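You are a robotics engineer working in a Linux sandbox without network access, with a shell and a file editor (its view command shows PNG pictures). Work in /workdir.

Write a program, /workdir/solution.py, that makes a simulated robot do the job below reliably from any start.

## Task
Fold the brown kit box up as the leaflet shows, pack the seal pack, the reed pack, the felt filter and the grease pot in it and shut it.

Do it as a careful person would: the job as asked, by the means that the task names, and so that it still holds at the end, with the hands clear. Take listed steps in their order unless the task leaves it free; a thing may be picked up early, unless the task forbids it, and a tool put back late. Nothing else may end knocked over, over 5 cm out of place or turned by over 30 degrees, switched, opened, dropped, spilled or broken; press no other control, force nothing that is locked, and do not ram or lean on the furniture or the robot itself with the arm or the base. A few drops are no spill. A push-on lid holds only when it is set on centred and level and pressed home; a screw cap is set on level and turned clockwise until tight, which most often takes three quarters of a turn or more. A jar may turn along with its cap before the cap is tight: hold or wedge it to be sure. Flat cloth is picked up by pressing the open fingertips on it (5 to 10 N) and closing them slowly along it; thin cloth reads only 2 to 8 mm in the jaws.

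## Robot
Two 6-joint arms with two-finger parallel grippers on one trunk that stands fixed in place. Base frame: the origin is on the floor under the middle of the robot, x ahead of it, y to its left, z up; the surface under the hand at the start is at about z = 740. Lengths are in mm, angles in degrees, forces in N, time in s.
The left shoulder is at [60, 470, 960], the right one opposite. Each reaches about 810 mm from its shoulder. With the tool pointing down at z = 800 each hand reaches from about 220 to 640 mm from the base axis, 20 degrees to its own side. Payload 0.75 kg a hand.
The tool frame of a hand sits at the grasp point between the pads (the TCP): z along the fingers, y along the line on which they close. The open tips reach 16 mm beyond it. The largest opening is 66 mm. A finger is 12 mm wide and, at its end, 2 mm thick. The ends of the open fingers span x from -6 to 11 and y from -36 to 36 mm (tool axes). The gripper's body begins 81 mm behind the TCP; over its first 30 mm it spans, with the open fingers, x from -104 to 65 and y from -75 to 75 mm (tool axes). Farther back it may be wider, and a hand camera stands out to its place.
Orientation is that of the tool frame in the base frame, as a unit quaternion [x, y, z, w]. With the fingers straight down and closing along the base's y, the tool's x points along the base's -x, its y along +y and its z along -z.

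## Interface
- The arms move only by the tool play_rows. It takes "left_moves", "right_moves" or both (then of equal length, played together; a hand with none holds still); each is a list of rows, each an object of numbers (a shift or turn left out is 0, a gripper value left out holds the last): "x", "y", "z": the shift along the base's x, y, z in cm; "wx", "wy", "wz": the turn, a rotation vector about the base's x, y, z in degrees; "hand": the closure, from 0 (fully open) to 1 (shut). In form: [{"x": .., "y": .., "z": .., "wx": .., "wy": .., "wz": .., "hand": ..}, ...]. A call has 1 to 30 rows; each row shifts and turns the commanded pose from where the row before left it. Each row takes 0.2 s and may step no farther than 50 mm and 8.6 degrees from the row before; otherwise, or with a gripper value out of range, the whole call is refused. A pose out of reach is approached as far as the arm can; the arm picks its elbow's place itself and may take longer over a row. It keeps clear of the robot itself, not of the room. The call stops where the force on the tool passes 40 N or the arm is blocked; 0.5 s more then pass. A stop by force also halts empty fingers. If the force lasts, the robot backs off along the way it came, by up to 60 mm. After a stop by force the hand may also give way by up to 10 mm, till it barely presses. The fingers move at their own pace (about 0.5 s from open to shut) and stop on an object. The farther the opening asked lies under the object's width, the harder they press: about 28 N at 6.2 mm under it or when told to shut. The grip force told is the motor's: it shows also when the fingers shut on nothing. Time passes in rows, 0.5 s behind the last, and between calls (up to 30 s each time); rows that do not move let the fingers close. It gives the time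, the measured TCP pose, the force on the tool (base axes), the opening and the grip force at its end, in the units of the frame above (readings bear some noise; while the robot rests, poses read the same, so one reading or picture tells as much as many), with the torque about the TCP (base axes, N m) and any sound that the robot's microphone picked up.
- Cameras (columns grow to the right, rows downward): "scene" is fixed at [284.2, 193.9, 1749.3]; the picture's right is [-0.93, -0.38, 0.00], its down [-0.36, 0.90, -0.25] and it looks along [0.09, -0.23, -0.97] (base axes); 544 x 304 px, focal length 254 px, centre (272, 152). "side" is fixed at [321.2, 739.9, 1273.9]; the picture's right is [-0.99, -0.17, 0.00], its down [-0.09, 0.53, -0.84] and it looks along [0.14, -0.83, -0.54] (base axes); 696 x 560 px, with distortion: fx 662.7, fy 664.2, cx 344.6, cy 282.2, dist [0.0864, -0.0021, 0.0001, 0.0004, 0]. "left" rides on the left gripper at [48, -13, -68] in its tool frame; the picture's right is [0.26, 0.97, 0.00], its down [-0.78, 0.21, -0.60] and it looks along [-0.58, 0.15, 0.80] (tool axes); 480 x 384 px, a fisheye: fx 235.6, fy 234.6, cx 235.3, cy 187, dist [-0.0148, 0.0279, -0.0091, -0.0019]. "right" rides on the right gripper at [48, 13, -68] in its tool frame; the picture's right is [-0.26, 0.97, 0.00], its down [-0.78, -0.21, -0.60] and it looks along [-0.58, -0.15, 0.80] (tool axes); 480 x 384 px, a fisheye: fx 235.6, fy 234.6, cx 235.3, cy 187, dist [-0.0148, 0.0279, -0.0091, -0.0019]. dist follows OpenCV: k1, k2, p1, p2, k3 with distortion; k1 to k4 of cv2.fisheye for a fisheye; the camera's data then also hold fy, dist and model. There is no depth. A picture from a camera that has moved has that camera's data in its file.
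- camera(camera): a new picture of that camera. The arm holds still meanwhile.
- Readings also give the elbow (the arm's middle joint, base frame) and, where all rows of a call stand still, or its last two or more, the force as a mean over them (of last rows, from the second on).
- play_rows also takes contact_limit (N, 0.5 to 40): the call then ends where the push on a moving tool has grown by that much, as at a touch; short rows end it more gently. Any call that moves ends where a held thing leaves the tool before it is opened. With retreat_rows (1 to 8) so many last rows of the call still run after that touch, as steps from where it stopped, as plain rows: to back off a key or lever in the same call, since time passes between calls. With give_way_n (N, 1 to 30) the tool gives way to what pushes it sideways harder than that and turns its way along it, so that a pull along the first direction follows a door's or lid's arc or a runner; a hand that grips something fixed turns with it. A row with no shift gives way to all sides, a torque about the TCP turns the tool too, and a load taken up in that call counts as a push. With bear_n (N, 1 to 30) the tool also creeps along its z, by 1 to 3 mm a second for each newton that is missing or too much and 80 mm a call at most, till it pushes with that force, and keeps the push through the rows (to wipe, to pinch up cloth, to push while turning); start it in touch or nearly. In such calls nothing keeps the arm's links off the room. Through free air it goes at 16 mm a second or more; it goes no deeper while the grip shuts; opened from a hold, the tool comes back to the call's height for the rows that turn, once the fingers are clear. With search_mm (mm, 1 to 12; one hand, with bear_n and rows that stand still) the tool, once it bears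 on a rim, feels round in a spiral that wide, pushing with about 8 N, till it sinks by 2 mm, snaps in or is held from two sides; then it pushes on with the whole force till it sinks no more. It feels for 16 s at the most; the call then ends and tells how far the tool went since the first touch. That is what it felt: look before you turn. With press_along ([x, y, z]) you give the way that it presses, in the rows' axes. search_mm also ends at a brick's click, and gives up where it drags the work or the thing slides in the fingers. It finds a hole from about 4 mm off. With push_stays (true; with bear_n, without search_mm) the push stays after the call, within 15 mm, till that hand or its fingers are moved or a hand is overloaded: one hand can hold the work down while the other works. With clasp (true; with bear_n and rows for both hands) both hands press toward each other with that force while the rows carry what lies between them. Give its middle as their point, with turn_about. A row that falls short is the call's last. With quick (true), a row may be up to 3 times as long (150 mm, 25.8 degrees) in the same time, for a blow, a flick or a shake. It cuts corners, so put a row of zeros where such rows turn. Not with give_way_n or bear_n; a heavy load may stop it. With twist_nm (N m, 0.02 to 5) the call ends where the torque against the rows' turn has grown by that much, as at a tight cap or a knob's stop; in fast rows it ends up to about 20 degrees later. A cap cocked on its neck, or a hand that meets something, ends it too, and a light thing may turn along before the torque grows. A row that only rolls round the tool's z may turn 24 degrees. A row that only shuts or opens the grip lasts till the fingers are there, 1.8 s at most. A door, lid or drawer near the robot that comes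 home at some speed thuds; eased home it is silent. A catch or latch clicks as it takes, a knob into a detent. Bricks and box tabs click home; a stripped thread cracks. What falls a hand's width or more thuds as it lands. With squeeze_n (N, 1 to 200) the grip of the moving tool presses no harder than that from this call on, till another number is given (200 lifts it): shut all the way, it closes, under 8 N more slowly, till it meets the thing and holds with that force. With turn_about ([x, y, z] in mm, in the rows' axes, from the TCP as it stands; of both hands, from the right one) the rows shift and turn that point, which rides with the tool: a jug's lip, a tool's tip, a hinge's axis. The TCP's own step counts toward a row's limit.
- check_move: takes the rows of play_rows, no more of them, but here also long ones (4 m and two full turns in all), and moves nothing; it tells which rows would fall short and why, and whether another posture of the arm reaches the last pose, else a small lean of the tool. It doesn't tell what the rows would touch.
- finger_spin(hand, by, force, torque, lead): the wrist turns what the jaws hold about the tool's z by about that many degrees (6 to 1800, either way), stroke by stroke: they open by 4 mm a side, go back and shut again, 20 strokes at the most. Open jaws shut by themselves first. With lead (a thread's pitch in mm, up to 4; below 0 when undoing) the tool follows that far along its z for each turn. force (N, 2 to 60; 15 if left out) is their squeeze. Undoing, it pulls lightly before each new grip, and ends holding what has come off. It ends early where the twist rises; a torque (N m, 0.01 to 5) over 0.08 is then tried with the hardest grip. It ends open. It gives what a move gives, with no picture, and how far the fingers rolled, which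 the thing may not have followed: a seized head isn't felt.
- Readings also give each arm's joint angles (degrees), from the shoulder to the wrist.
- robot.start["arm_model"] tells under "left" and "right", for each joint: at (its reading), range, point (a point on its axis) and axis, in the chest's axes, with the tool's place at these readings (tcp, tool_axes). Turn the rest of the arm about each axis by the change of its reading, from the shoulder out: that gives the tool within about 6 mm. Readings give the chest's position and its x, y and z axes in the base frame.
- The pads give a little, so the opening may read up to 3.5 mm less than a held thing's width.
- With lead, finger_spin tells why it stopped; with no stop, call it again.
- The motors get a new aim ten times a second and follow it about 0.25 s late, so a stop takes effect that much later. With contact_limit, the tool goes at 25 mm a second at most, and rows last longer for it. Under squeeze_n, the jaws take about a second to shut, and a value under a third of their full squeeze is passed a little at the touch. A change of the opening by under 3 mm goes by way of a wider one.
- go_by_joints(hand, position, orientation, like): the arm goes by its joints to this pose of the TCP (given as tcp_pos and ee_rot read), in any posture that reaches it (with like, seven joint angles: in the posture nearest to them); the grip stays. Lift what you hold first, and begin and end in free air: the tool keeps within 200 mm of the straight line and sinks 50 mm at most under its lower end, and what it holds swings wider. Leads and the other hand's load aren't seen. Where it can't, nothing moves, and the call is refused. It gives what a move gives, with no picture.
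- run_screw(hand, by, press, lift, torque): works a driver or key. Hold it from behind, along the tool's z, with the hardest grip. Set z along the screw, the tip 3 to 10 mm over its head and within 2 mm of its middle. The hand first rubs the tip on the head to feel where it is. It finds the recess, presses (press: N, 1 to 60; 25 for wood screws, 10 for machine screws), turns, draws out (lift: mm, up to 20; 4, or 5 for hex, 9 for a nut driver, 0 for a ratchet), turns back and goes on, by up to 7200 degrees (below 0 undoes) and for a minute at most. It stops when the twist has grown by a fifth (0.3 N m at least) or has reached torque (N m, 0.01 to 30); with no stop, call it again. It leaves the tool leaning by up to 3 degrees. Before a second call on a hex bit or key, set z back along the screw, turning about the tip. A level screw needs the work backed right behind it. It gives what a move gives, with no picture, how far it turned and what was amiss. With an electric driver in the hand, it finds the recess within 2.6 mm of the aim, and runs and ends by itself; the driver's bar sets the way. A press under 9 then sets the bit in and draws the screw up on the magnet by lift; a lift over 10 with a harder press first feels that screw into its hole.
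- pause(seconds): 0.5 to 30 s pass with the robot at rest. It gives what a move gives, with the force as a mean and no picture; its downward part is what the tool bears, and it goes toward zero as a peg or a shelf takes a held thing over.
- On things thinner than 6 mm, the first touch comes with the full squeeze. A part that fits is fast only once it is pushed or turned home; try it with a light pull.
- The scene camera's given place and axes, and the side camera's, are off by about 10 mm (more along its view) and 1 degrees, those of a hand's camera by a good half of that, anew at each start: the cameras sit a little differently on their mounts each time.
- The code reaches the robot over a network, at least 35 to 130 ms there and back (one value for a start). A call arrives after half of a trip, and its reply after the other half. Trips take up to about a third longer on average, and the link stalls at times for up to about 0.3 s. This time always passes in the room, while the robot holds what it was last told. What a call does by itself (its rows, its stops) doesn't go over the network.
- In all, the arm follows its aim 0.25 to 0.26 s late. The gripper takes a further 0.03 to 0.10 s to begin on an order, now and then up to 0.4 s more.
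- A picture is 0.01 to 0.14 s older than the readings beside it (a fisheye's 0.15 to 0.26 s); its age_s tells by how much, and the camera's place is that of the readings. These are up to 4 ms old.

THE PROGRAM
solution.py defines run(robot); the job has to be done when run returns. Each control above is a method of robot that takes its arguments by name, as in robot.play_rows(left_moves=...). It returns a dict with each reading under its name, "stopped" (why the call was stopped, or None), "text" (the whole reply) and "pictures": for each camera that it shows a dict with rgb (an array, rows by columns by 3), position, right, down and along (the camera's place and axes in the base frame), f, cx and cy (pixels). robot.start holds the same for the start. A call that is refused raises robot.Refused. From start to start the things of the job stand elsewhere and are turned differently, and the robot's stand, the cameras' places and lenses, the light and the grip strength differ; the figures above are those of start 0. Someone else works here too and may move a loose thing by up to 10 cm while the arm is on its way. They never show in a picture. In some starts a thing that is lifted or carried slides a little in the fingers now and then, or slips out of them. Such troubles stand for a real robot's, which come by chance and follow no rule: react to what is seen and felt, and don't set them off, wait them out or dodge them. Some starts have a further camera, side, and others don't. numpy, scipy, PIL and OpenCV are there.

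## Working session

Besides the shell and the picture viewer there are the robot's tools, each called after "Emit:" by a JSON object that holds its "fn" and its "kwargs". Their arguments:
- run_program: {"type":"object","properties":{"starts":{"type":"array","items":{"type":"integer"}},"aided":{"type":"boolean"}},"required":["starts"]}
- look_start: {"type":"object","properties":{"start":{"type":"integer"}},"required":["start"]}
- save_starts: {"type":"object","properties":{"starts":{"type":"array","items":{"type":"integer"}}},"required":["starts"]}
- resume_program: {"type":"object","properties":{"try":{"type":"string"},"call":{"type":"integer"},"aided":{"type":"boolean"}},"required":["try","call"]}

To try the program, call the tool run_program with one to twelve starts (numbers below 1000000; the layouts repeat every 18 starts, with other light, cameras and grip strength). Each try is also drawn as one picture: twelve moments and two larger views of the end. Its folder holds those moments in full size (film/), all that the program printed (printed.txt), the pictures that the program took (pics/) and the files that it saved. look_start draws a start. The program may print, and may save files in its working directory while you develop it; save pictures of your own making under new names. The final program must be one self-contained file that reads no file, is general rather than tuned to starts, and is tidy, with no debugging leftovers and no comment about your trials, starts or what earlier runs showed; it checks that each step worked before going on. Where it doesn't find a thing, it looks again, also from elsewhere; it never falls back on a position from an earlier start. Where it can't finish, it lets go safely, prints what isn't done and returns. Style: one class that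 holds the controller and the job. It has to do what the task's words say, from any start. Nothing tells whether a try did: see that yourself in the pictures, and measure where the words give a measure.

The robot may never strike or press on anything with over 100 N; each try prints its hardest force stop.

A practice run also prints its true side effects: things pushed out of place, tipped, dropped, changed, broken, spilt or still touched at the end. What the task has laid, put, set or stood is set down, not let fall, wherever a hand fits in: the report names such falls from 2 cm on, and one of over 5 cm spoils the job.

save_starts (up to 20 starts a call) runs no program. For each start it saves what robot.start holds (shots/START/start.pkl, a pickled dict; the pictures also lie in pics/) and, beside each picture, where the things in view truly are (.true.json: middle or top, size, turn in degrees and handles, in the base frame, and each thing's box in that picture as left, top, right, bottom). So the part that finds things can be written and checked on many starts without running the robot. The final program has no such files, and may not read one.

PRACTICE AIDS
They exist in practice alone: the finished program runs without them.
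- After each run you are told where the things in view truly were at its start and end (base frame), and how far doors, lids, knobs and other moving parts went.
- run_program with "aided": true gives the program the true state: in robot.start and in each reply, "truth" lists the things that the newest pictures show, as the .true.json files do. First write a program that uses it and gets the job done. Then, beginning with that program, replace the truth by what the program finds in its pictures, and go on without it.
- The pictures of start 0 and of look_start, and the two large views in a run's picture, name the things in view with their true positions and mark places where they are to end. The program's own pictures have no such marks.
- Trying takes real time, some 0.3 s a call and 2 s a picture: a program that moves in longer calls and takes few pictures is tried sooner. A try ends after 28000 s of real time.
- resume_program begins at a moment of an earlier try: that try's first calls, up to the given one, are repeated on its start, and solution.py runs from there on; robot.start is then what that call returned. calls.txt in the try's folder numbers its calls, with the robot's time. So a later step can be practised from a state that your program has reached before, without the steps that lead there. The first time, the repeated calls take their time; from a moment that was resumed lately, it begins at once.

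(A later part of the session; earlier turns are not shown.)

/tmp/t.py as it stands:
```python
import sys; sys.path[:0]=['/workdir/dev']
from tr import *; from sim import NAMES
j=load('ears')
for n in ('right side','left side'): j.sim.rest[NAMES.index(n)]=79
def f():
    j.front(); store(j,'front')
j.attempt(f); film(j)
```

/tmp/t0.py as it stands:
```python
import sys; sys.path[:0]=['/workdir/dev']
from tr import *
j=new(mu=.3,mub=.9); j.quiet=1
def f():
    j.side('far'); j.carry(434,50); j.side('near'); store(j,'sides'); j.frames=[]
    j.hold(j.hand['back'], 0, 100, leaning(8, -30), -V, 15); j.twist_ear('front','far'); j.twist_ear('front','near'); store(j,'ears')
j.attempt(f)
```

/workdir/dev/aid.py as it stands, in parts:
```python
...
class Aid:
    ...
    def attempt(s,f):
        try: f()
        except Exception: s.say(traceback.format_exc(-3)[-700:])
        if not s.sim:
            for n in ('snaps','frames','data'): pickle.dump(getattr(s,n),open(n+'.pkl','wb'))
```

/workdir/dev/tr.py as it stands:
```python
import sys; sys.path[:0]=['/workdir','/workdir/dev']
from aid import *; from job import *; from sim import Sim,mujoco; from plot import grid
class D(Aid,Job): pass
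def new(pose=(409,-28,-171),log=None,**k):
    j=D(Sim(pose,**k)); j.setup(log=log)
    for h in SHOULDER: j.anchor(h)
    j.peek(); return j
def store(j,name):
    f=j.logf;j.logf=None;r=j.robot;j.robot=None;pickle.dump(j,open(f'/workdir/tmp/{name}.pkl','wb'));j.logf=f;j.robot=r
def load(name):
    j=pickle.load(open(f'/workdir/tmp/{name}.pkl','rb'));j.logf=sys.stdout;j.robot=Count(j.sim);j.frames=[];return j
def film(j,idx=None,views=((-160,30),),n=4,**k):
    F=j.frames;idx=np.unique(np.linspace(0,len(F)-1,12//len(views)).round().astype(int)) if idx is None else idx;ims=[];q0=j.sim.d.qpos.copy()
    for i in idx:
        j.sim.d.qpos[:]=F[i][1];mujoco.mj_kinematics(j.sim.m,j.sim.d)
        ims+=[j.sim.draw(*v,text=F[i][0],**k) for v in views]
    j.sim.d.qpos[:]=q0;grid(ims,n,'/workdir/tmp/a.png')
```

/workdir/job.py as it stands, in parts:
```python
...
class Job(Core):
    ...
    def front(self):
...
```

```bash
cd /workdir && ls && wc -l core.py job.py dev/*.py && cat core.py
```

```text
L
__pycache__
core.py
dev
job.py
kin.py
lib.py
mk.py
pics
runs
shots
solution.py
start0
tmp
  325 core.py
  135 job.py
   59 dev/aid.py
   18 dev/cam.py
   24 dev/carve.py
   23 dev/fitcal.py
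   61 dev/fitcam.py
   25 dev/fitfric.py
   28 dev/geo0.py
    8 dev/jd.py
   24 dev/plot.py
   12 dev/show.py
  175 dev/sim.py
   11 dev/summ.py
    9 dev/tops.py
   17 dev/tr.py
  954 total
import re
from collections import namedtuple
from functools import partial
from types import SimpleNamespace

import cv2
import numpy as np
from scipy.ndimage import map_coordinates
from scipy.optimize import least_squares
from scipy.spatial.transform import Rotation

# ---------------------------------------------------------------- the arms
BENCH = 740.0
UP = np.array([0.0, 0.0, 1.0])
SHOULDER = {"left": np.array([60.0, 470.0, 960.0]), "right": np.array([60.0, -470.0, 960.0])}
UPPER_ARM, FOREARM, HAND = np.array([60.0, 0.0, 300.0]), 300.0, 199.8
TIP = np.array([2.0, 0.0, 16.0])                    # middle of the fingertips, tool frame
OPEN = 66.0
JOINT_MIN = np.array([-175, -104, 15, -175, -105, -175])
JOINT_MAX = np.array([175, 70, 178, 175, 126, 175])
GIVE = np.array([0.29, 0.158, 0.175, 0.95, 0.33, 0.27])  # degrees per N m
DRAG = np.array([0.13, 0.4, 0.57, 0.17, 0.2, 0.27])  # degrees by which friction holds a joint back
DRAG_PER_LOAD = np.array([0, 0.11, 0, 0, 0, 0])

Pose = namedtuple("Pose", "tip axes gap push", defaults=[np.zeros(3)])


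def sin(degrees):
    return np.sin(np.radians(degrees))


def cos(degrees):
    return np.cos(np.radians(degrees))


def unit(vector):
    return np.asarray(vector, float) / np.linalg.norm(vector)


def about_z(degrees):
    c, s = cos(degrees), sin(degrees)
    return np.array([[c, -s, 0], [s, c, 0], [0, 0, 1]])


def about_y(degrees):
    c, s = cos(degrees), sin(degrees)
    return np.array([[c, 0, s], [0, 1, 0], [-s, 0, c]])


def turned(vector):
    return Rotation.from_rotvec(vector, degrees=True).as_matrix()


def turn_between(start, end):
    return Rotation.from_matrix(end @ start.T).as_rotvec(degrees=True)


def forward(hand, q):
    """TCP, tool axes, elbow and wrist at the joint angles q."""
    upper = about_z(q[0]) @ about_y(q[1])
    fore = upper @ about_y(q[2])
    elbow = SHOULDER[hand] + upper @ UPPER_ARM
    wrist = elbow + FOREARM * fore[:, 2]
    axes = fore @ about_z(q[3]) @ about_y(q[4]) @ about_z(q[5])
    return wrist + HAND * axes[:, 2], axes, elbow, wrist


def inverse(hand, pose):
    """Joint angles for a pose; a pose out of reach gives an elbow below its range."""
    wrist = pose.tip - pose.axes @ (TIP + HAND * UP) - SHOULDER[hand]
    upper, bend = np.linalg.norm(UPPER_ARM), np.arctan2(UPPER_ARM[0], UPPER_ARM[2])
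    elbow = np.arccos(np.clip((wrist @ wrist - upper**2 - FOREARM**2) / (2 * upper * FOREARM), -1, 1))
    lean = np.arctan2(np.hypot(*wrist[:2]), wrist[2])
    lean -= np.arctan2(FOREARM * np.sin(elbow), upper + FOREARM * np.cos(elbow))
    q = np.degrees([np.arctan2(wrist[1], wrist[0]), lean - bend, elbow + bend])
    m = (about_z(q[0]) @ about_y(q[1] + q[2])).T @ pose.axes
    rest = [np.arctan2(m[1, 2], m[0, 2]), np.arccos(np.clip(m[2, 2], -1, 1)), np.arctan2(m[2, 1], -m[2, 0])]
    return np.r_[q, np.degrees(rest)]


def pose_at(hand, q, gap=0.0):
    tcp, axes = forward(hand, q)[:2]
    return Pose(tcp + axes @ TIP, axes, gap)


def moments(hand, q, push):
    """Moments about the joints (N m): of the arm's own weight, and of a force at the fingertips."""
    tcp, tool, elbow, wrist = forward(hand, q)
    shoulder, fore = SHOULDER[hand], about_z(q[0]) @ about_y(q[1] + q[2])
    axes = np.array([UP, fore[:, 1], fore[:, 1], fore[:, 2], (fore @ about_z(q[3]))[:, 1], tool[:, 2]])
    joints = np.array([shoulder, shoulder, elbow, wrist, wrist, wrist])
    weight = np.zeros(6)
    for mass, centre, n in ((0.79, shoulder + 0.68 * (elbow - shoulder), 2), (0.74, elbow + 0.62 * (wrist - elbow), 4),
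                            (0.12, wrist + 45 * tool[:, 2], 5), (0.62, wrist + tool @ [-12, 0, 115], 6)):
        lever = centre - joints[:n]
        weight[:n] += mass * 9.81e-3 * (lever[:, 0] * axes[:n, 1] - lever[:, 1] * axes[:n, 0])
    return weight, np.cross(axes, tcp + tool @ TIP - joints) @ push / 1000


# ---------------------------------------------------------------- the box
# Box frame: the origin is on the bench under the middle of the base, u runs across the box away from the robot,
# v towards the lid. A panel is given as it lies in the flat blank; its angle is 0 flat and 90 in the shut box.
CARD = 3.0
Panel = namedtuple("Panel", "parent hinge out outline")


def blank():
    def strip(half, near, far, far_half=None):
        return [(-half, near), (half, near), (far_half or half, far), (-(far_half or half), far)]

    panels = {
        "base": (None, (0, 0), (0, 1), strip(91.5, -81.5, 81.5)),
        "front wall": ("base", (0, -81.5), (0, -1), strip(91.5, -81.5, -134.6)),
        "wall top": ("front wall", (0, -134.6), (0, -1), strip(89.5, -134.6, -141.2)),
        "inner wall": ("wall top", (0, -141.2), (0, -1), strip(89.5, -141.2, -193.5, 86)),
        "back wall": ("base", (0, 81.5), (0, 1), strip(91.5, 81.5, 134.7)),
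        "lid": ("back wall", (0, 134.7), (0, 1), strip(87, 134.7, 287.7)),
        "flap": ("lid", (0, 287.7), (0, 1), strip(82, 287.7, 333, 70)),
    }
    ear = [(93.5, 78.2), (143, 78.2), (143, 118), (133.5, 138.2), (93.5, 138.2)]
    wing = [(87, 281), (87, 140), (108, 150), (120, 166), (132, 189), (132, 264)]
    side = [(91.5, -78.2), (91.5, 78.2), (144.5, 78.2), (144.5, -78.2)]
    for name, s in SIDES.items():
        panels[f"{name} side"] = ("base", (91.5 * s, 0), (s, 0), np.multiply(side, (s, 1)))
        panels[f"{name} wing"] = ("lid", (87 * s, 0), (s, 0), np.multiply(wing, (s, 1)))
        for end, t in ENDS.items():
            panels[f"{name} {end} ear"] = (f"{name} side", (0, 78.2 * t), (0, t), np.multiply(ear, (s, t)))
    return {name: Panel(parent, np.array([*hinge, CARD / 2]), np.array([*out, 0.0]), np.array(outline, float))
            for name, (parent, hinge, out, outline) in panels.items()}


SIDES, ENDS = {"far": 1, "near": -1}, {"front": -1, "back": 1}
PANELS = blank()


def width(name):
    panel = PANELS[name]
    return np.max((panel.outline - panel.hinge[:2]) @ panel.out[:2])


def folded(name, angles):
    """Turn and shift that take a panel from the flat blank to its place at these crease angles."""
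    panel = PANELS[name]
    if panel.parent is None:
        return np.eye(3), np.zeros(3)
    turn, shift = folded(panel.parent, angles)
    fold = turned(np.cross(panel.out, UP) * angles.get(name, 0.0))
    return turn @ fold, shift + turn @ (panel.hinge - fold @ panel.hinge)


def on_panel(name, angles, out, along=0.0, off=0.0):
    """The point `out` from a panel's crease, at `along` in the crease's direction, `off` its outer face."""
    panel = PANELS[name]
    turn, shift = folded(name, angles)
    return turn @ (panel.hinge + out * panel.out + along * np.abs(panel.out[[1, 0, 2]]) - (off + CARD / 2) * UP) + shift


class Setback(Exception):
    """A step did not go as it should."""


class Core:
    def __init__(self, robot):
        self.robot, self.reading = robot, robot.start
        self.arms = {}
        for hand in SHOULDER:
            self.arms[hand] = SimpleNamespace(offset=np.zeros(6))
            self.adopt(hand)
        self.heard, self.carrying = "", False

    # ------------------------------------------------------------ moving the arms
    def joints(self, hand):
        q = np.array(self.reading[f"{hand}_joint angles"])[[0, 1, 3, 4, 5, 6]]
        return q * [-1, 1, 1, -1, 1, -1] if hand == "left" else q

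    def measured(self, hand):
        return pose_at(hand, self.joints(hand) + self.arms[hand].offset, self.reading[f"{hand}_opening"])

    def aimed(self, hand):
        arm = self.arms[hand]
        return pose_at(hand, arm.aim + arm.offset, arm.gap)._replace(push=arm.push)

    def force(self, hand):
        return np.array(self.reading[f"{hand}_wrist_force"])

    def adopt(self, hand):
        """Take the measured pose as the aim, as the robot does at the start and after a stop."""
        arm, q = self.arms[hand], self.joints(hand)
        arm.aim, arm.drift, arm.gap, arm.push = q, np.zeros(6), self.reading[f"{hand}_opening"], np.zeros(3)
        arm.command = self.resting_command(hand)

    def resting_command(self, hand):
        q = self.joints(hand)
        return (*forward(hand, q - GIVE * moments(hand, q, np.zeros(3))[0])[:2], self.reading[f"{hand}_opening"])

    def command(self, hand, aim, gap, push):
        """The TCP, axes and opening to ask for so that the joints get to `aim` against their sag and friction."""
        arm, (weight, effort) = self.arms[hand], moments(hand, aim, push)
        arm.drift = np.clip(arm.drift + (aim - arm.aim) / 0.15, -1, 1)
        arm.aim, arm.gap, arm.push = aim, gap, push
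        load = effort - weight
        return (*forward(hand, aim + GIVE * load + arm.drift * (DRAG + DRAG_PER_LOAD * np.abs(load)))[:2], gap)

    def reachable(self, hand, pose, margin=3.0):
        q = inverse(hand, pose) - self.arms[hand].offset
        return bool(np.all(q > JOINT_MIN + margin) and np.all(q < JOINT_MAX - margin))

    def rows(self, commands):
        """The rows from the hands' last commands to these, as many as their limits call for."""
        steps = {hand: np.r_[(tcp - self.arms[hand].command[0]) / 10, turn_between(self.arms[hand].command[1], axes)]
                 for hand, (tcp, axes, _) in commands.items()}
        count = 1 + int(max(max(np.linalg.norm(s[:3]) / 4.5, np.linalg.norm(s[3:]) / 8.4) for s in steps.values()))
        rows = {}
        for hand, (tcp, axes, gap) in commands.items():
            arm, row = self.arms[hand], dict(zip(("x", "y", "z", "wx", "wy", "wz"), (steps[hand] / count).tolist()))
            if abs(gap - arm.command[2]) > 3.2 or gap == 0 != arm.command[2]:
                row["hand"] = float(np.clip(1 - gap / OPEN, 0, 1))
            arm.command = tcp, axes, gap if "hand" in row else arm.command[2]
            rows[f"{hand}_moves"] = row
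        return [rows] * count

    def play(self, tracks, **options):
        """Play a list of (joint angles, gap, push) for each hand."""
        for hand, track in tracks.items():
            if any(np.any(q < JOINT_MIN + 2) or np.any(q > JOINT_MAX - 2) for q, _, _ in track):
                raise Setback(f"the {hand} arm cannot reach")
        plan = [{hand: self.command(hand, *step) for hand, step in zip(tracks, steps)} for steps in zip(*tracks.values())]
        while plan:
            idle = {hand: arm.command for hand, arm in self.arms.items()}
            rows, left = [], []
            while plan and len(rows) < 27:
                new = self.rows(plan[0])
                rows, left, plan = rows + new, left + [plan] * len(new), plan[1:]
            self.reading = self.robot.play_rows(**{key: [row[key] for row in rows] for key in rows[0]}, **options)
            self.heard += self.reading["text"]
            stopped = self.reading["stopped"]
            if stopped and "left the tool" in stopped and not self.carrying:
                # card that folds between the fingers is taken for a thing that slips out of them
                row = re.search(r"row (\d+)", self.reading["text"])
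                plan = [{**idle, **commands} for commands in left[min(int(row[1]), len(left) - 1) if row else -1]]
                for hand, arm in self.arms.items():
                    arm.command = self.resting_command(hand)
            elif stopped or "out of reach" in self.reading["text"]:
                for hand in SHOULDER:
                    self.adopt(hand)
                raise Setback(f"a move was stopped: {stopped}")

    def move(self, paths, step=20.0, turn=6.0, **options):
        """Move hands in straight lines through their lists of poses, by at most `step` and `turn` a row."""
        last, tracks = {hand: self.aimed(hand) for hand in paths}, {hand: [] for hand in paths}
        for goals in zip(*paths.values()):
            legs = {hand: (goal.tip - last[hand].tip, turn_between(last[hand].axes, goal.axes))
                    for hand, goal in zip(paths, goals)}
            count = 1 + int(max(max(np.linalg.norm(d) / step, np.linalg.norm(w) / turn) for d, w in legs.values()))
            for (hand, (d, w)), goal in zip(legs.items(), goals):
                for t in np.arange(1, count + 1) / count:
                    pose = Pose(last[hand].tip + t * d, turned(t * w) @ last[hand].axes, goal.gap)
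                    push = last[hand].push + t * (goal.push - last[hand].push)
                    tracks[hand].append((inverse(hand, pose) - self.arms[hand].offset, goal.gap, push))
                last[hand] = goal
        self.play(tracks, **options)

    def go(self, hand, *poses, **options):
        self.move({hand: poses}, **options)

    def shift(self, hand, by, gap=None, **options):
        """Shift a hand along the box's axes."""
        pose = self.aimed(hand)
        self.go(hand, Pose(pose.tip + self.axes @ by, pose.axes, pose.gap if gap is None else gap), **options)

    def swing(self, goals):
        """Take hands through free air to new poses: the tips go straight, the wrists turn the way their joints allow."""
        tracks, ends = {}, {hand: inverse(hand, goal) - self.arms[hand].offset for hand, goal in goals.items()}
        count = 2 + int(max(max(np.linalg.norm(goals[hand].tip - self.aimed(hand).tip) / 30,
                                np.linalg.norm(ends[hand] - self.arms[hand].aim) / 4.5) for hand in goals))
        for hand, goal in goals.items():
            arm, start, tracks[hand] = self.arms[hand], self.aimed(hand), []
            for t in np.arange(1, count + 1) / count:
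                q = arm.aim + t * (ends[hand] - arm.aim)
                pose = Pose(start.tip + t * (goal.tip - start.tip), forward(hand, q + arm.offset)[1], goal.gap)
                tracks[hand].append((inverse(hand, pose) - arm.offset, goal.gap, goal.push))
        self.play(tracks)

    def anchor(self, hand):
        """Give the robot the command anew as a whole pose, so that rows start from a known one."""
        tcp, axes, _ = self.arms[hand].command
        self.reading = self.robot.go_by_joints(hand=hand, position=tcp.tolist(),
                                               orientation=Rotation.from_matrix(axes).as_quat().tolist())

    def wait(self, seconds):
        self.reading = self.robot.pause(seconds=seconds)

    def touch(self, hand):
        """Lower a hand that is about to touch till it does; gives how far above its first aim that was."""
        first = self.aimed(hand).tip[2]
        for _ in range(10):
            before = self.measured(hand).tip[2]
            self.shift(hand, [0, 0, -2.5])
            height = self.measured(hand).tip[2]
            if before - height < 1.2 and self.force(hand)[2] > 6.0:
                return height - first
        raise Setback(f"the {hand} hand finds nothing to press on")

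    # ------------------------------------------------------------ places on the box
    def set_box(self, x, y, yaw):
        """Note where the box lies; at yaw 0 its lid is towards the left arm."""
        lid_left = cos(yaw) > 0
        self.origin, self.yaw = np.array([x, y, BENCH]), yaw
        self.axes = about_z(yaw) @ np.diag([1.0 if lid_left else -1.0, 1, 1])
        self.hand = {"front": "right", "back": "left"} if lid_left else {"front": "left", "back": "right"}

    def local(self, point):
        return self.axes.T @ (point - self.origin)

    def pose(self, point, fingers, camera, gap=0.0, finger=None, push=(0, 0, 0)):
        """A pose from box coordinates: the tips' middle is at `point`, or else the tip that lies towards `finger`.

        The fingers point along `fingers`, and the hand's camera stands out towards `camera`.
        """
        z = unit(self.axes @ fingers)
        y = unit(np.cross(z, self.axes @ camera))
        tip = self.origin + self.axes @ point
        if finger is not None:
            tip = tip - y * gap / 2 * np.sign(y @ self.axes @ finger)
        return Pose(tip, np.array([np.cross(y, z), y, z]).T, gap, self.axes @ push)
```

```bash
cd /workdir && cat job.py && cat dev/aid.py && cat mk.py && cat L
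```

```text
from core import *


def leaning(u, v):
    """Direction of fingers that point down and by these angles towards +u and +v."""
    return np.array([np.tan(np.radians(u)), np.tan(np.radians(v)), -1.0])


U, V = np.eye(3)[:2]
RISE = np.cumsum(np.r_[0, [0.3] * 10, 0.6, 1, 1.5, 2, 2.5, [3] * 20])


class Job(Core):
    def hold(self, hand, u, v, fingers, camera, newtons=28):
        self.travel(hand, self.pose([u, v, 25], fingers, camera))
        self.go(hand, *[self.pose([u, v, 5], fingers, camera, push=-newtons * t * UP) for t in np.linspace(0, 1, 5)], step=9)

    def rise(self, hand, height=90):
        now = self.aimed(hand)
        poses = [now._replace(push=now.push * t, tip=now.tip + (1 - t) * 2 * UP) for t in (0.66, 0.33, 0)] if now.push.any() else []
        if now.tip[2] < BENCH + height - 5:
            poses.append(Pose(np.r_[now.tip[:2], BENCH + height], now.axes, now.gap))
        if poses:
            self.go(hand, *poses)

    def travel(self, hand, goal, height=90):
        self.rise(hand, height)
        self.swing({hand: goal._replace(tip=np.r_[goal.tip[:2], max(goal.tip[2], BENCH + height)])})
        if goal.tip[2] < BENCH + height:
            self.go(hand, goal)

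    def lag(self, hand):
        return self.axes.T @ (self.measured(hand).tip - self.aimed(hand).tip)

    def at_edge(self, name, along, fingers, camera, angle=0.0, strut=0.0, lift=0.0, below=0.0, beyond=0.0):
        """Open jaws whose outer fingertip meets a panel's free edge, pushing along the panel and across it."""
        out = PANELS[name].out
        radial, normal = out * cos(angle) + UP * sin(angle), UP * cos(angle) - out * sin(angle)
        point = on_panel(name, {name: angle}, width(name), along) - below * (UP if angle < 90 else radial)
        return self.pose(point + beyond * out + UP, fingers, camera, OPEN, out, lift * normal - strut * radial)

    def engage(self, hand, at, preload):
        self.go(hand, at(below=-12, beyond=10), at(beyond=10), at(beyond=10, lift=-5), step=7)
        self.go(hand, *[at(strut=strut, lift=-4) for strut in (3, preload / 2, preload)], step=3.5)

    def prise(self, hand, name, at, upto=30, preload=16):
        self.travel(hand, at(below=-25, beyond=10))
        for attempt in range(4):
            self.engage(hand, at, preload)
            self.go(hand, *[at(a, preload, min(5, a / 2)) for a in np.degrees(RISE / width(name)) if a < upto], step=9)
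            self.peek(hand)
            caught = self.lag(hand) @ PANELS[name].out > -0.55 * preload
            self.go(hand, at(upto, preload / 2), at(upto), at(below=-width(name) * sin(upto), beyond=10))
            self.peek(hand)
            if caught:
                return
        raise Setback("no lift")

    def fold_up(self, hand, name, along, fingers, camera, upto=142):
        at = partial(self.at_edge, name, along, fingers, camera)
        self.prise(hand, name, at)
        self.engage(hand, at, 13)
        self.go(hand, *[at(a, np.interp(a, [30, 70], [13, 0]), 4, np.interp(a, [7, 50], [6, 12])) for a in np.linspace(7, 70, 12)], step=9)
        self.peek(hand)
        self.go(hand, *[at(a, 0, 4, 12) for a in np.linspace(70, upto, 8)], at(upto, 0, 9, 12), step=9)
        self.peek(hand)
        self.wait(18)
        self.go(hand, at(0.8 * upto, below=12), at(0.55 * upto, below=10, beyond=4), at(0.55 * upto, below=-35, beyond=15), step=15)
        self.peek(hand)

    def side(self, side):
        F, B, s = self.hand["front"], self.hand["back"], SIDES[side]
        self.hold(B, 0, 0, leaning(8, -30), -V)
        self.fold_up(F, f"{side} side", -42, about_z(-6 * s) @ leaning(-7 * s, 30), about_z(-6 * s) @ V)

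    def carry(self, x, y):
        F, B = self.hand["front"], self.hand["back"]
        self.travel(B, self.pose([0, 150, 120], leaning(8, -30), -V))
        def at(gap, up=0):
            return self.pose([96, -20, 25 + up], leaning(0, 25), V, gap)
        self.travel(F, at(40))
        self.go(F, at(0), at(0), at(0))
        self.set_box(x, y if F == "left" else -y, 180 if F == "left" else 0)
        self.go(F, at(0), step=8, turn=2)
        self.go(F, at(40), at(40), at(40), at(40, 65))
        self.peek(F)

    def twist_ear(self, end, side):
        hand, s, t, name = self.hand[end], SIDES[side], ENDS[end], f"{side} {end} ear"
        def at(a, gap, up=0, push=0):
            angles = {name: a, f"{side} side": 84}
            point = on_panel(name, angles, 44, 118 * s, -1.5)
            along = (on_panel(name, angles, 0, 118 * s, -1.5) - point) * [-s, -s, 0]
            return self.pose(point + up * UP, leaning(0, -4 * t), along, gap, push=push * (on_panel(name, angles, 44, 118 * s, -2.5) - point))
        self.travel(hand, at(0, 40))
        self.go(hand, *[at(a, 12, push=1.5) for a in np.linspace(0, 142, 12)], at(142, 5, push=2), step=12, turn=7)
        self.peek(hand)
        self.wait(15)
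        self.go(hand, at(120, 20), at(100, 30), at(80, 30), at(80, 30, 65))
        self.peek(hand)

    def front(self):
        hand, name = self.hand["front"], "front wall"
        self.hold(self.hand["back"], 0, 52, leaning(8, -33), -V, 28)
        self.prise(hand, "inner wall", partial(self.at_edge, "inner wall", 0, leaning(0, 10), -U), 45, 14)

        def under(a, off=0, strut=0, push=2):
            radial, normal = UP * sin(a) - V * cos(a), UP * cos(a) + V * sin(a)
            tilt = np.interp(a, [6, 20], [38, 48])
            slope = max(a, 90 - (tilt - 22))
            point = on_panel(name, {name: a}, 111) - (off + 2) * V - np.interp(a, [30, 75], [11, 24]) * (UP * sin(slope) - V * cos(slope))
            return self.pose(point + UP, leaning(0, tilt), -U, push=push * normal - strut * radial)
        self.go(hand, under(20, 30, push=0), under(20, 30, push=0), under(6, 16, push=0), under(6, 16, push=-3), step=10)
        self.go(hand, *[under(a, strut=np.interp(a, [15, 45], [7, 0])) for a in np.linspace(6, 90, 16)], step=14)
        self.peek(hand)
        if self.true['front wall'] < 50: raise Setback('wall')
        F = hand
        def at(roll, push=5, gap=OPEN):
            angles = {"front wall": 90, "wall top": min(90, 0.85 * roll), "inner wall": roll - min(90, 0.85 * roll)}
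            reach = np.interp(roll, [40, 120], [30, 34])
            point = on_panel("inner wall", angles, reach)
            tilt = min(48, (180 - roll) * 0.44)
            if roll > 80:
                gap = min(gap, (point[1] + 84 + max(0, 120 - roll) / 4) / cos(tilt))
            return self.pose(point, leaning(0, tilt), -U, gap, V, push * (on_panel("inner wall", angles, reach, 0, - 1) - point))
        self.go(F, *[at(0, 2, gap) for gap in np.linspace(0, OPEN, 12)])
        self.peek(F)
        for A in ((2, 50), (58, 90), (98, 140), (145, 170)):
            self.go(F, *[at(a) for a in np.arange(A[0], A[1] + 1, 8)], step=12)
            self.peek(F)
        self.go(F, *[at(180, 0)._replace(gap=0)] * 5)
        self.peek(F)
        self.go(F, *[at(180, 0)._replace(gap=40)] * 3)
        self.rise(F)
        self.peek(F); self.peek('side')
"""Development wrapper: truth instead of vision, logging, stage snapshots."""
import sys,pickle,copy,traceback,inspect,os
sys.path[:0]=['/workdir','/workdir/dev']
from core import *
from lib import OFF
np.set_printoptions(precision=1,suppress=True,linewidth=200)
class Count:
    def __init__(s,robot,n=0): s.r=robot; s.n=n; s.start=robot.start; s.Refused=robot.Refused
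    def __getattr__(s,k):
        def f(**a): s.n+=1; return getattr(s.r,k)(**a)
        return f
def canon(n,yaw):
    n=n.replace('brown kit box ','').replace('lid wing','wing').replace('lid flap','flap')
    a,b=('far','near') if cos(yaw)>0 else ('near','far')
    return n.replace('right',a).replace('left',b)
class Aid:
    quiet=False; verbose=False
    def setup(s,off=None,resume=None,log='log.txt'):
        s.sim=s.robot if type(s.robot).__name__=='Sim' else None
        s.robot=Count(s.robot); s.logf=open(log,'w') if log else sys.stdout; s.snaps={}; s.frames=[]; s.true={}; s.data=[]; s.items_true={}
        if resume:
            s.__dict__.update(pickle.load(open(f'/workdir/runs/{resume[0]}/snaps.pkl','rb'))[resume[1]]); s.robot.n=resume[1]
            for a in s.arms.values(): a.command=(*a.command,a.gap)[:3]
        elif off:
            for h in SHOULDER: s.arms[h].offset=np.array(off[h],float)
    def say(s,*a): print(*a,file=s.logf,flush=True)
    def snap(s):
        s.snaps[s.robot.n]=copy.deepcopy({k:({a:b for a,b in v.items() if a!='pictures'} if k=='reading' else v) for k,v in s.__dict__.items() if k not in('robot','sim','logf','snaps','frames','data')})
    def where(s):
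        f=[f for f in inspect.stack(0) if f.function not in('where','play','move','go','shift','swing','<lambda>')][0]; return f'{f.function}:{f.lineno}'
    def play(s,tracks,**o):
        try: super().play(tracks,**o)
        except Setback as e:
            for h,t in tracks.items(): s.say('  range',h,np.min([q for q,*_ in t],0),np.max([q for q,*_ in t],0))
            raise
        finally:
            w=s.where()
            for h in tracks:
                a=s.arms[h];m=s.measured(h);s.data.append((h,[q for q,*_ in tracks[h]],a.command,a.drift,s.joints(h),np.r_[s.force(h),s.reading[h+'_ft_torque']],w))
                if not s.quiet and hasattr(s,'origin'): s.say(f"#{s.robot.n} {s.reading['clock']:.0f}s {w} {'F' if h==s.hand['front'] else 'B'}",s.local(m.tip).round(),'e',s.axes.T@(m.tip-s.aimed(h).tip),'f',(s.axes.T@s.force(h)).round(),f'g{m.gap:.0f}',*([s.axes.T@s.sim.forces()[h].round()] if s.sim and s.verbose else []))
            x=[l for l in s.reading['text'].split('\n') if l and not l.startswith(('left_','right_','chest','clock','stops so')) and 'joints allow' not in l]
            if x: s.say('  **',x)
            if s.sim:
                bad={f'{a}/{b}':round(f) for (a,b),f in s.sim.hits.items() if 'finger' not in a or 'finger' in b or s.sim.own[s.sim.gn.index(b)] or b=='plate'}; s.sim.hits={}
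                if bad: s.say('  !! HIT',w,bad)
                s.frames.append((f'{s.robot.n} {w}',s.sim.d.qpos.copy()))
            else: s.snap()
    def peek(s,cam='scene',update=True):
        o=s.robot.camera(camera=cam); T=o['truth']; b=next((t for t in T if t['name']=='brown kit box'),None)
        if b and update: s.set_box(*b['centre'][:2],b['yaw'])
        new={canon(t['name'],s.yaw):float(t['now']) for t in T if 'now' in t}; old=dict(s.true); s.true.update(new)
        s.items_true.update({t['name']:t for t in T if 'kit box' not in t['name']})
        s.say(f'#{s.robot.n}  >>',b and (np.array(b['centre']).tolist(),float(b['yaw']),b['tilt']),{k:round(v) for k,v in new.items() if abs(v-old.get(k,0))>.7})
        if not s.sim: s.snap(); s.frames.append((str(s.robot.n),b,dict(s.true),{h:(s.joints(h)+s.arms[h].offset,s.reading[h+'_opening']) for h in SHOULDER},dict(s.items_true)))
    def attempt(s,f):
        try: f()
        except Exception: s.say(traceback.format_exc(-3)[-700:])
        if not s.sim:
            for n in ('snaps','frames','data'): pickle.dump(getattr(s,n),open(n+'.pkl','wb'))
import sys
res=sys.argv[1]; body=sys.argv[2]
setup=f"resume=('{res.split(':')[0]}',{res.split(':')[1]})" if ':' in res else f"OFF[{res}]"
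pre='' if ':' in res else "        for h in SHOULDER: j.anchor(h)\n        j.peek()\n"
open('solution.py','w').write(f'''import sys; sys.path[:0]=['/workdir','/workdir/dev']
from aid import *; from job import *
class D(Aid,Job): pass
def run(robot):
    j=D(robot); j.setup({setup})
    def f():
{pre}        F,B=j.hand['front'],j.hand['back']
        {body}
    j.attempt(f)
''')
#!/bin/bash
cat $(ls -d /workdir/runs/* | tail -1)/log.txt
```

View /workdir/start0/pics/000_side.png

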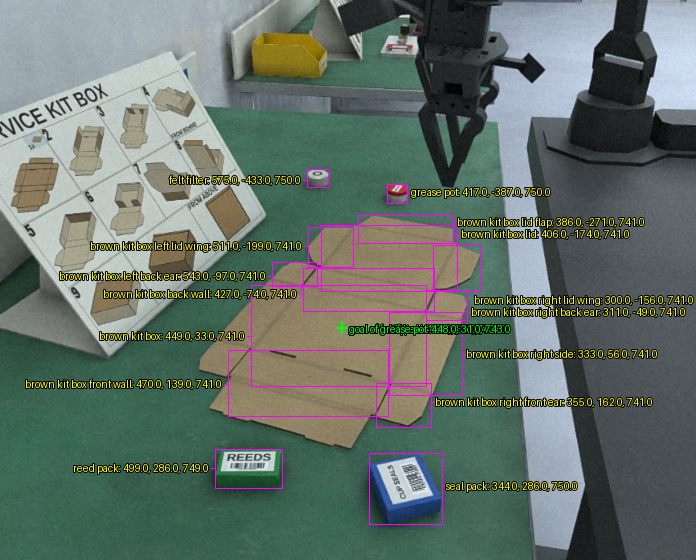

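```bash
cd /workdir && tail -8 runs/035_start12/calls.txt && python3 mk.py 035_start12:104 "p=j.aimed(F)
        for n in (12,22,30):
            j.go(F,p._replace(push=-n*UP)); j.peek(F)
        for sq in (18,12):
            j.go(F,*[p._replace(push=-30*UP)]*3,squeeze_n=sq); j.peek(F)
        j.peek('side')
        j.go(F,p,p,squeeze_n=200); j.go(F,*[p._replace(gap=40)]*3); j.rise(F); j.peek(F); j.peek('side')" && (python3 /tmp/t0.py > /tmp/t0.log 2>&1 &)
```

```text
102 256.7 s play_rows
103 256.8 s camera
104 258.9 s play_rows
105 259.1 s camera
106 260.5 s play_rows
107 262.1 s play_rows
108 262.2 s camera
109 262.2 s camera
```

Emit:
{"fn": "resume_program", "kwargs": {"try": "035_start12", "call": 104, "aided": true}}

```text
start 12: the program ran to its end; ended at 268 s after 16 calls; force stops 0; side effects: kit box is still touched; picture: runs/036_start12/film.png
truly, at the start (base frame, mm): brown kit box middle [409.0, -28.0, 741.0], turned -171.0 degrees; seal pack middle [495.0, 354.0, 750.0], turned -125.0 degrees; brown kit box inside top [409.0, -30.0, 743.0], turned -171.0 degrees; reed pack middle [653.0, 356.0, 749.0], turned -38.0 degrees; felt filter middle [459.0, -431.0, 750.0], turned 19.0 degrees; grease pot middle [387.0, -447.0, 750.0], turned -8.0 degrees; brown kit box inner wall middle [383.0, 137.0, 741.0], turned to -0.0 degrees (shut 90.0, open 0.0); brown kit box wall top middle [388.0, 108.0, 741.0], turned to -0.0 degrees (shut 90.0, open 0.0); brown kit box front wall middle [392.0, 79.0, 741.0], turned to -0.0 degrees (shut 90.0, open 0.0); brown kit box right front ear middle [276.0, 59.0, 741.0], turned to -0.0 degrees (shut 90.0, open 0.0); brown kit box right back ear middle [309.0, -153.0, 741.0], turned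 to 0.0 degrees (shut 90.0, open 0.0); brown kit box right side middle [292.0, -47.0, 741.0], turned to 0.0 degrees (shut 90.0, open 0.0); brown kit box left front ear middle [509.0, 96.0, 741.0], turned to -0.0 degrees (shut 90.0, open 0.0); brown kit box right lid wing middle [337.0, -257.0, 741.0], turned to 0.0 degrees (shut 90.0, open 0.0); brown kit box back wall middle [426.0, -135.0, 741.0], turned to -0.0 degrees (shut 90.0, open 0.0); brown kit box lid middle [442.0, -237.0, 741.0], turned to 0.0 degrees (shut 90.0, open 0.0)
truly, at the end (base frame, mm): brown kit box middle [450.0, 47.0, 741.0], turned 180.0 degrees; seal pack middle [495.0, 354.0, 750.0], turned -125.0 degrees; brown kit box inside top [450.0, 45.0, 743.0], turned 180.0 degrees; reed pack middle [653.0, 356.0, 749.0], turned -38.0 degrees; felt filter middle [459.0, -431.0, 750.0], turned 19.0 degrees; grease pot middle [387.0, -447.0, 750.0], turned -8.0 degrees; brown kit box inner wall middle [451.0, 139.0, 801.0], turned to 69.4 degrees (shut 90.0, open 0.0); brown kit box back wall middle [450.0, -61.0, 742.0], turned to 0.3 degrees (shut 90.0, open 0.0); brown kit box wall top middle [451.0, 162.0, 786.0], turned to 33.7 degrees (shut 90.0, open 0.0); brown kit box front wall middle [451.0, 145.0, 762.0], turned to 51.2 degrees (shut 90.0, open 0.0); brown kit box left front ear middle [517.0, 127.0, 772.0], turned to 86.0 degrees (shut 90.0, open 0.0); brown kit box right front ear middle [386.0, 129.0, 771.0], turned to 83.6 degrees (shut 90.0, open 0.0); brown kit box right back ear middle [356.0, -60.0, 768.0], turned to -0.4 degrees (shut 90.0, open 0.0); brown kit box left back ear middle [546.0, -61.0, 768.0], turned to -1.0 degrees (shut 90.0, open 0.0); brown kit box right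 side middle [356.0, 48.0, 768.0], turned to 84.7 degrees (shut 90.0, open 0.0); brown kit box left side middle [546.0, 47.0, 768.0], turned to 81.7 degrees (shut 90.0, open 0.0)
truly, parts that move: brown kit box inner wall turns from 90 (shut) to 0 (open) degrees: -0 at the start, -0.2 to 121.3 on the way, 69.4 at the end; brown kit box wall top turns from 90 (shut) to 0 (open) degrees: -0 at the start, -0.3 to 60.7 on the way, 33.7 at the end; brown kit box front wall turns from 90 (shut) to 0 (open) degrees: -0 at the start, -0.1 to 92.7 on the way, 51.2 at the end; brown kit box right front ear turns from 90 (shut) to 0 (open) degrees: -0 at the start, -0 to 106.5 on the way, 83.6 at the end; brown kit box right back ear turns from 90 (shut) to 0 (open) degrees: 0 at the start, -0.5 to 0 on the way, -0.4 at the end; brown kit box right side turns from 90 (shut) to 0 (open) degrees: 0 at the start, 0 to 87.9 on the way, 84.7 at the end; brown kit box left front ear turns from 90 (shut) to 0 (open) degrees: -0 at the start, -0 to 106.4 on the way, 86 at the end; brown kit box right lid wing turns from 90 (shut) to 0 (open) degrees: 0 at the start, 0 to 0 on the way, 0 at the end
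```

```bash
cd /workdir && ./L; cat /tmp/t0.log | tail -20
```

```text
#105 260s f:10 F [  2. -78.  23.] e [1.9 0.8 2.1] f [-5. -5.  8.] g8
#106  >> ([450.0, 47.0, 741.0], 180.0, 0) {'inner wall': 120, 'wall top': 59, 'front wall': 90, 'near side': 88, 'far side': 88}
#107 261s f:10 F [  2. -77.  23.] e [2.1 1.3 2.5] f [ 5.  2. 16.] g8
#108  >> ([450.0, 47.0, 741.0], 180.0, 0) {}
#109 262s f:10 F [  2. -78.  23.] e [2.2 1.2 2.6] f [ 4.  4. 22.] g8
#110  >> ([450.0, 47.0, 741.0], 180.0, 0) {}
#111 263s f:12 F [  2. -78.  23.] e [2.2 1.2 2.6] f [ 6.  3. 24.] g8
#112  >> ([450.0, 47.0, 741.0], 180.0, 0) {}
#113 264s f:12 F [  2. -78.  22.] e [2.  0.9 1.6] f [ 6.  2. 24.] g8
#114  >> ([450.0, 47.0, 741.0], 180.0, 0) {}
#115  >> ([450.0, 47.0, 741.0], 180.0, 0) {}
#116 265s f:14 F [  2. -78.  22.] e [2.2 0.7 1.6] f [ 1. -1.  5.] g8
#117 267s f:14 F [  1. -77.  22.] e [1.1 1.4 1.6] f [-1.  0.  4.] g40
#118 268s rise:24 F [ -3. -81.  89.] e [-2.8 -1.8 -0.7] f [-1. -1. -6.] g40
#119  >> ([450.0, 47.0, 741.0], 180.0, 0) {'inner wall': 69, 'wall top': 34, 'front wall': 51, 'far front ear': 86, 'near front ear': 84, 'near side': 85, 'far side': 82}
#120  >> ([450.0, 47.0, 741.0], 180.0, 0) {}
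#3  >> ([409.0, -28.0, 741.5], -171.0, 0) {}
#12  >> ([408.6, -27.9, 741.4], -170.9, 0) {'far side': 26}
#14  >> ([408.6, -27.9, 741.4], -170.9, 0) {'far side': 10}
#18  >> ([408.4, -27.9, 741.4], -170.9, 0) {'far side': 70}
#20  >> ([408.4, -27.9, 741.4], -170.9, 0) {'far side': 140, 'far front ear': -2, 'far back ear': -2}
#23  >> ([408.3, -27.9, 741.4], -170.8, 0) {'far side': 84, 'far front ear': 0, 'far back ear': 0}
#31  >> ([439.8, 47.7, 741.5], -179.2, 0) {}
#40  >> ([440.8, 47.8, 741.4], -179.3, 0) {'near side': 28}
#42  >> ([440.8, 47.8, 741.4], -179.3, 0) {'near side': 11}
#46  >> ([441.1, 47.8, 741.4], -179.4, 0) {'near side': 72}
#48  >> ([441.2, 47.8, 741.4], -179.4, 0) {'near side': 140, 'near front ear': -2, 'near back ear': -2}
#51  >> ([441.3, 47.8, 741.4], -179.4, 0) {'near side': 84, 'near front ear': 0, 'near back ear': 0}
#60  >> ([441.4, 47.8, 741.5], -179.4, 0) {'far side': 88, 'far front ear': 140}
#63  >> ([441.4, 47.7, 741.5], -179.4, 0) {'far side': 83, 'far front ear': 83}
#68  >> ([441.4, 47.7, 741.5], -179.4, 0) {'near side': 85, 'near front ear': 140}
#71  >> ([441.4, 47.7, 741.5], -179.4, 0) {'near side': 84, 'near front ear': 83}
```

```bash
cd /workdir && time python3 /tmp/t.py
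```

```text
#10  >> ([441.8, 47.1, 741.4], -179.5, 0) {'near side': 79, 'far side': 79, 'wall top': 31, 'inner wall': 8}
#12  >> ([441.8, 47.0, 741.4], -179.5, 0) {'wall top': 12, 'inner wall': 0}
#15  >> ([441.9, 47.0, 741.4], -179.5, 0) {'near front ear': 86, 'far front ear': 86, 'front wall': 77, 'wall top': 26, 'inner wall': 5}
#17  >> ([441.9, 46.9, 741.4], -179.5, 0) {'near front ear': 87, 'far front ear': 87, 'front wall': 80, 'wall top': 22, 'inner wall': 4}
#19  >> ([441.9, 46.9, 741.4], -179.5, 0) {'near front ear': 100, 'far front ear': 100, 'front wall': 92, 'wall top': 37, 'inner wall': 7}
#21  >> ([441.9, 46.8, 741.4], -179.5, 0) {'near side': 86, 'near front ear': 109, 'far side': 86, 'far front ear': 109, 'wall top': 75, 'inner wall': 9}
#23  >> ([441.9, 46.9, 741.4], -179.5, 0) {'near side': 90, 'near front ear': 90, 'far side': 90, 'far front ear': 90, 'front wall': 90, 'wall top': 95, 'inner wall': 37}
#25  >> ([441.9, 46.9, 741.4], -179.5, 0) {'front wall': 89, 'wall top': 94, 'inner wall': 71}
  ** ['a click']
#27  >> ([442.0, 46.9, 741.4], -179.5, 0) {'front wall': 90, 'wall top': 90, 'inner wall': 90}
#30  >> ([442.0, 46.9, 741.4], -179.5, 0) {}
#31  >> ([442.0, 46.9, 741.4], -179.5, 0) {}
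real	0m5.977s
user	0m5.509s
sys	0m0.208s
```

```bash
cd /workdir && cat > /tmp/t.py <<'E'
import sys; sys.path[:0]=['/workdir/dev']
from tr import *; from sim import NAMES,PAN
j=load('ears')
for n in ('right side','left side'): j.sim.rest[NAMES.index(n)]=79
for n in PAN: j.sim.m.geom(n).friction[0]=float(sys.argv[1])
def f():
    j.front(); store(j,'front')
j.attempt(f); film(j)
E
python3 /tmp/t.py .6 | tail -8;python3 /tmp/t.py .9 | tail -8
```

```text
    ~~~~~~~~~^^^^^^^^^^^^^^^^^^^
  File "/workdir/dev/aid.py", line 32, in play
    try: super().play(tracks,**o)
         ~~~~~~~~~~~~^^^^^^^^^^^^
  File "/workdir/core.py", line 246, in play
    raise Setback(f"a move was stopped: {stopped}")
core.Setback: a move was stopped: the force on the tool passed its limit {'left': array([-20.7,  22.5,  44.7]), 'right': array([ 0.4, -1.7, 31.3])}

    ~~~~~~~~~^^^^^^^^^^^^^^^^^^^
  File "/workdir/dev/aid.py", line 32, in play
    try: super().play(tracks,**o)
         ~~~~~~~~~~~~^^^^^^^^^^^^
  File "/workdir/core.py", line 246, in play
    raise Setback(f"a move was stopped: {stopped}")
core.Setback: a move was stopped: the force on the tool passed its limit {'left': array([-18.1,  20.3,  38.4]), 'right': array([ 0.4, -1.7, 31.3])}
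```

```bash
cd /workdir && python3 /tmp/t.py .6 | grep '>>' | tail -4;python3 /tmp/t.py .45 | grep '>>' | tail -7
```

```text
#15  >> ([441.9, 47.0, 741.4], -179.5, 0) {'near front ear': 86, 'far front ear': 86, 'front wall': 76, 'wall top': 26, 'inner wall': 5}
#17  >> ([441.9, 46.9, 741.4], -179.5, 0) {'near front ear': 87, 'far front ear': 87, 'front wall': 80, 'wall top': 22, 'inner wall': 4}
#19  >> ([441.9, 46.9, 741.4], -179.5, 0) {'near front ear': 100, 'far front ear': 100, 'front wall': 92, 'wall top': 37, 'inner wall': 7}
#21  >> ([441.9, 46.8, 741.4], -179.5, 0) {'near side': 81, 'near front ear': 107, 'far side': 81, 'far front ear': 107, 'front wall': 94, 'wall top': 44, 'inner wall': 38}
#10  >> ([441.8, 47.1, 741.4], -179.5, 0) {'near side': 79, 'far side': 79, 'wall top': 31, 'inner wall': 8}
#12  >> ([441.8, 47.0, 741.4], -179.5, 0) {'wall top': 12, 'inner wall': 0}
#15  >> ([441.9, 47.0, 741.4], -179.5, 0) {'near front ear': 86, 'far front ear': 86, 'front wall': 76, 'wall top': 26, 'inner wall': 5}
#17  >> ([441.9, 46.9, 741.4], -179.5, 0) {'near front ear': 87, 'far front ear': 87, 'front wall': 80, 'wall top': 22, 'inner wall': 4}
#19  >> ([441.9, 46.9, 741.4], -179.5, 0) {'near front ear': 100, 'far front ear': 100, 'front wall': 92, 'wall top': 37, 'inner wall': 7}
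#21  >> ([441.9, 46.8, 741.4], -179.5, 0) {'near side': 83, 'near front ear': 112, 'far side': 83, 'far front ear': 112, 'front wall': 93, 'wall top': 62, 'inner wall': 19}
```

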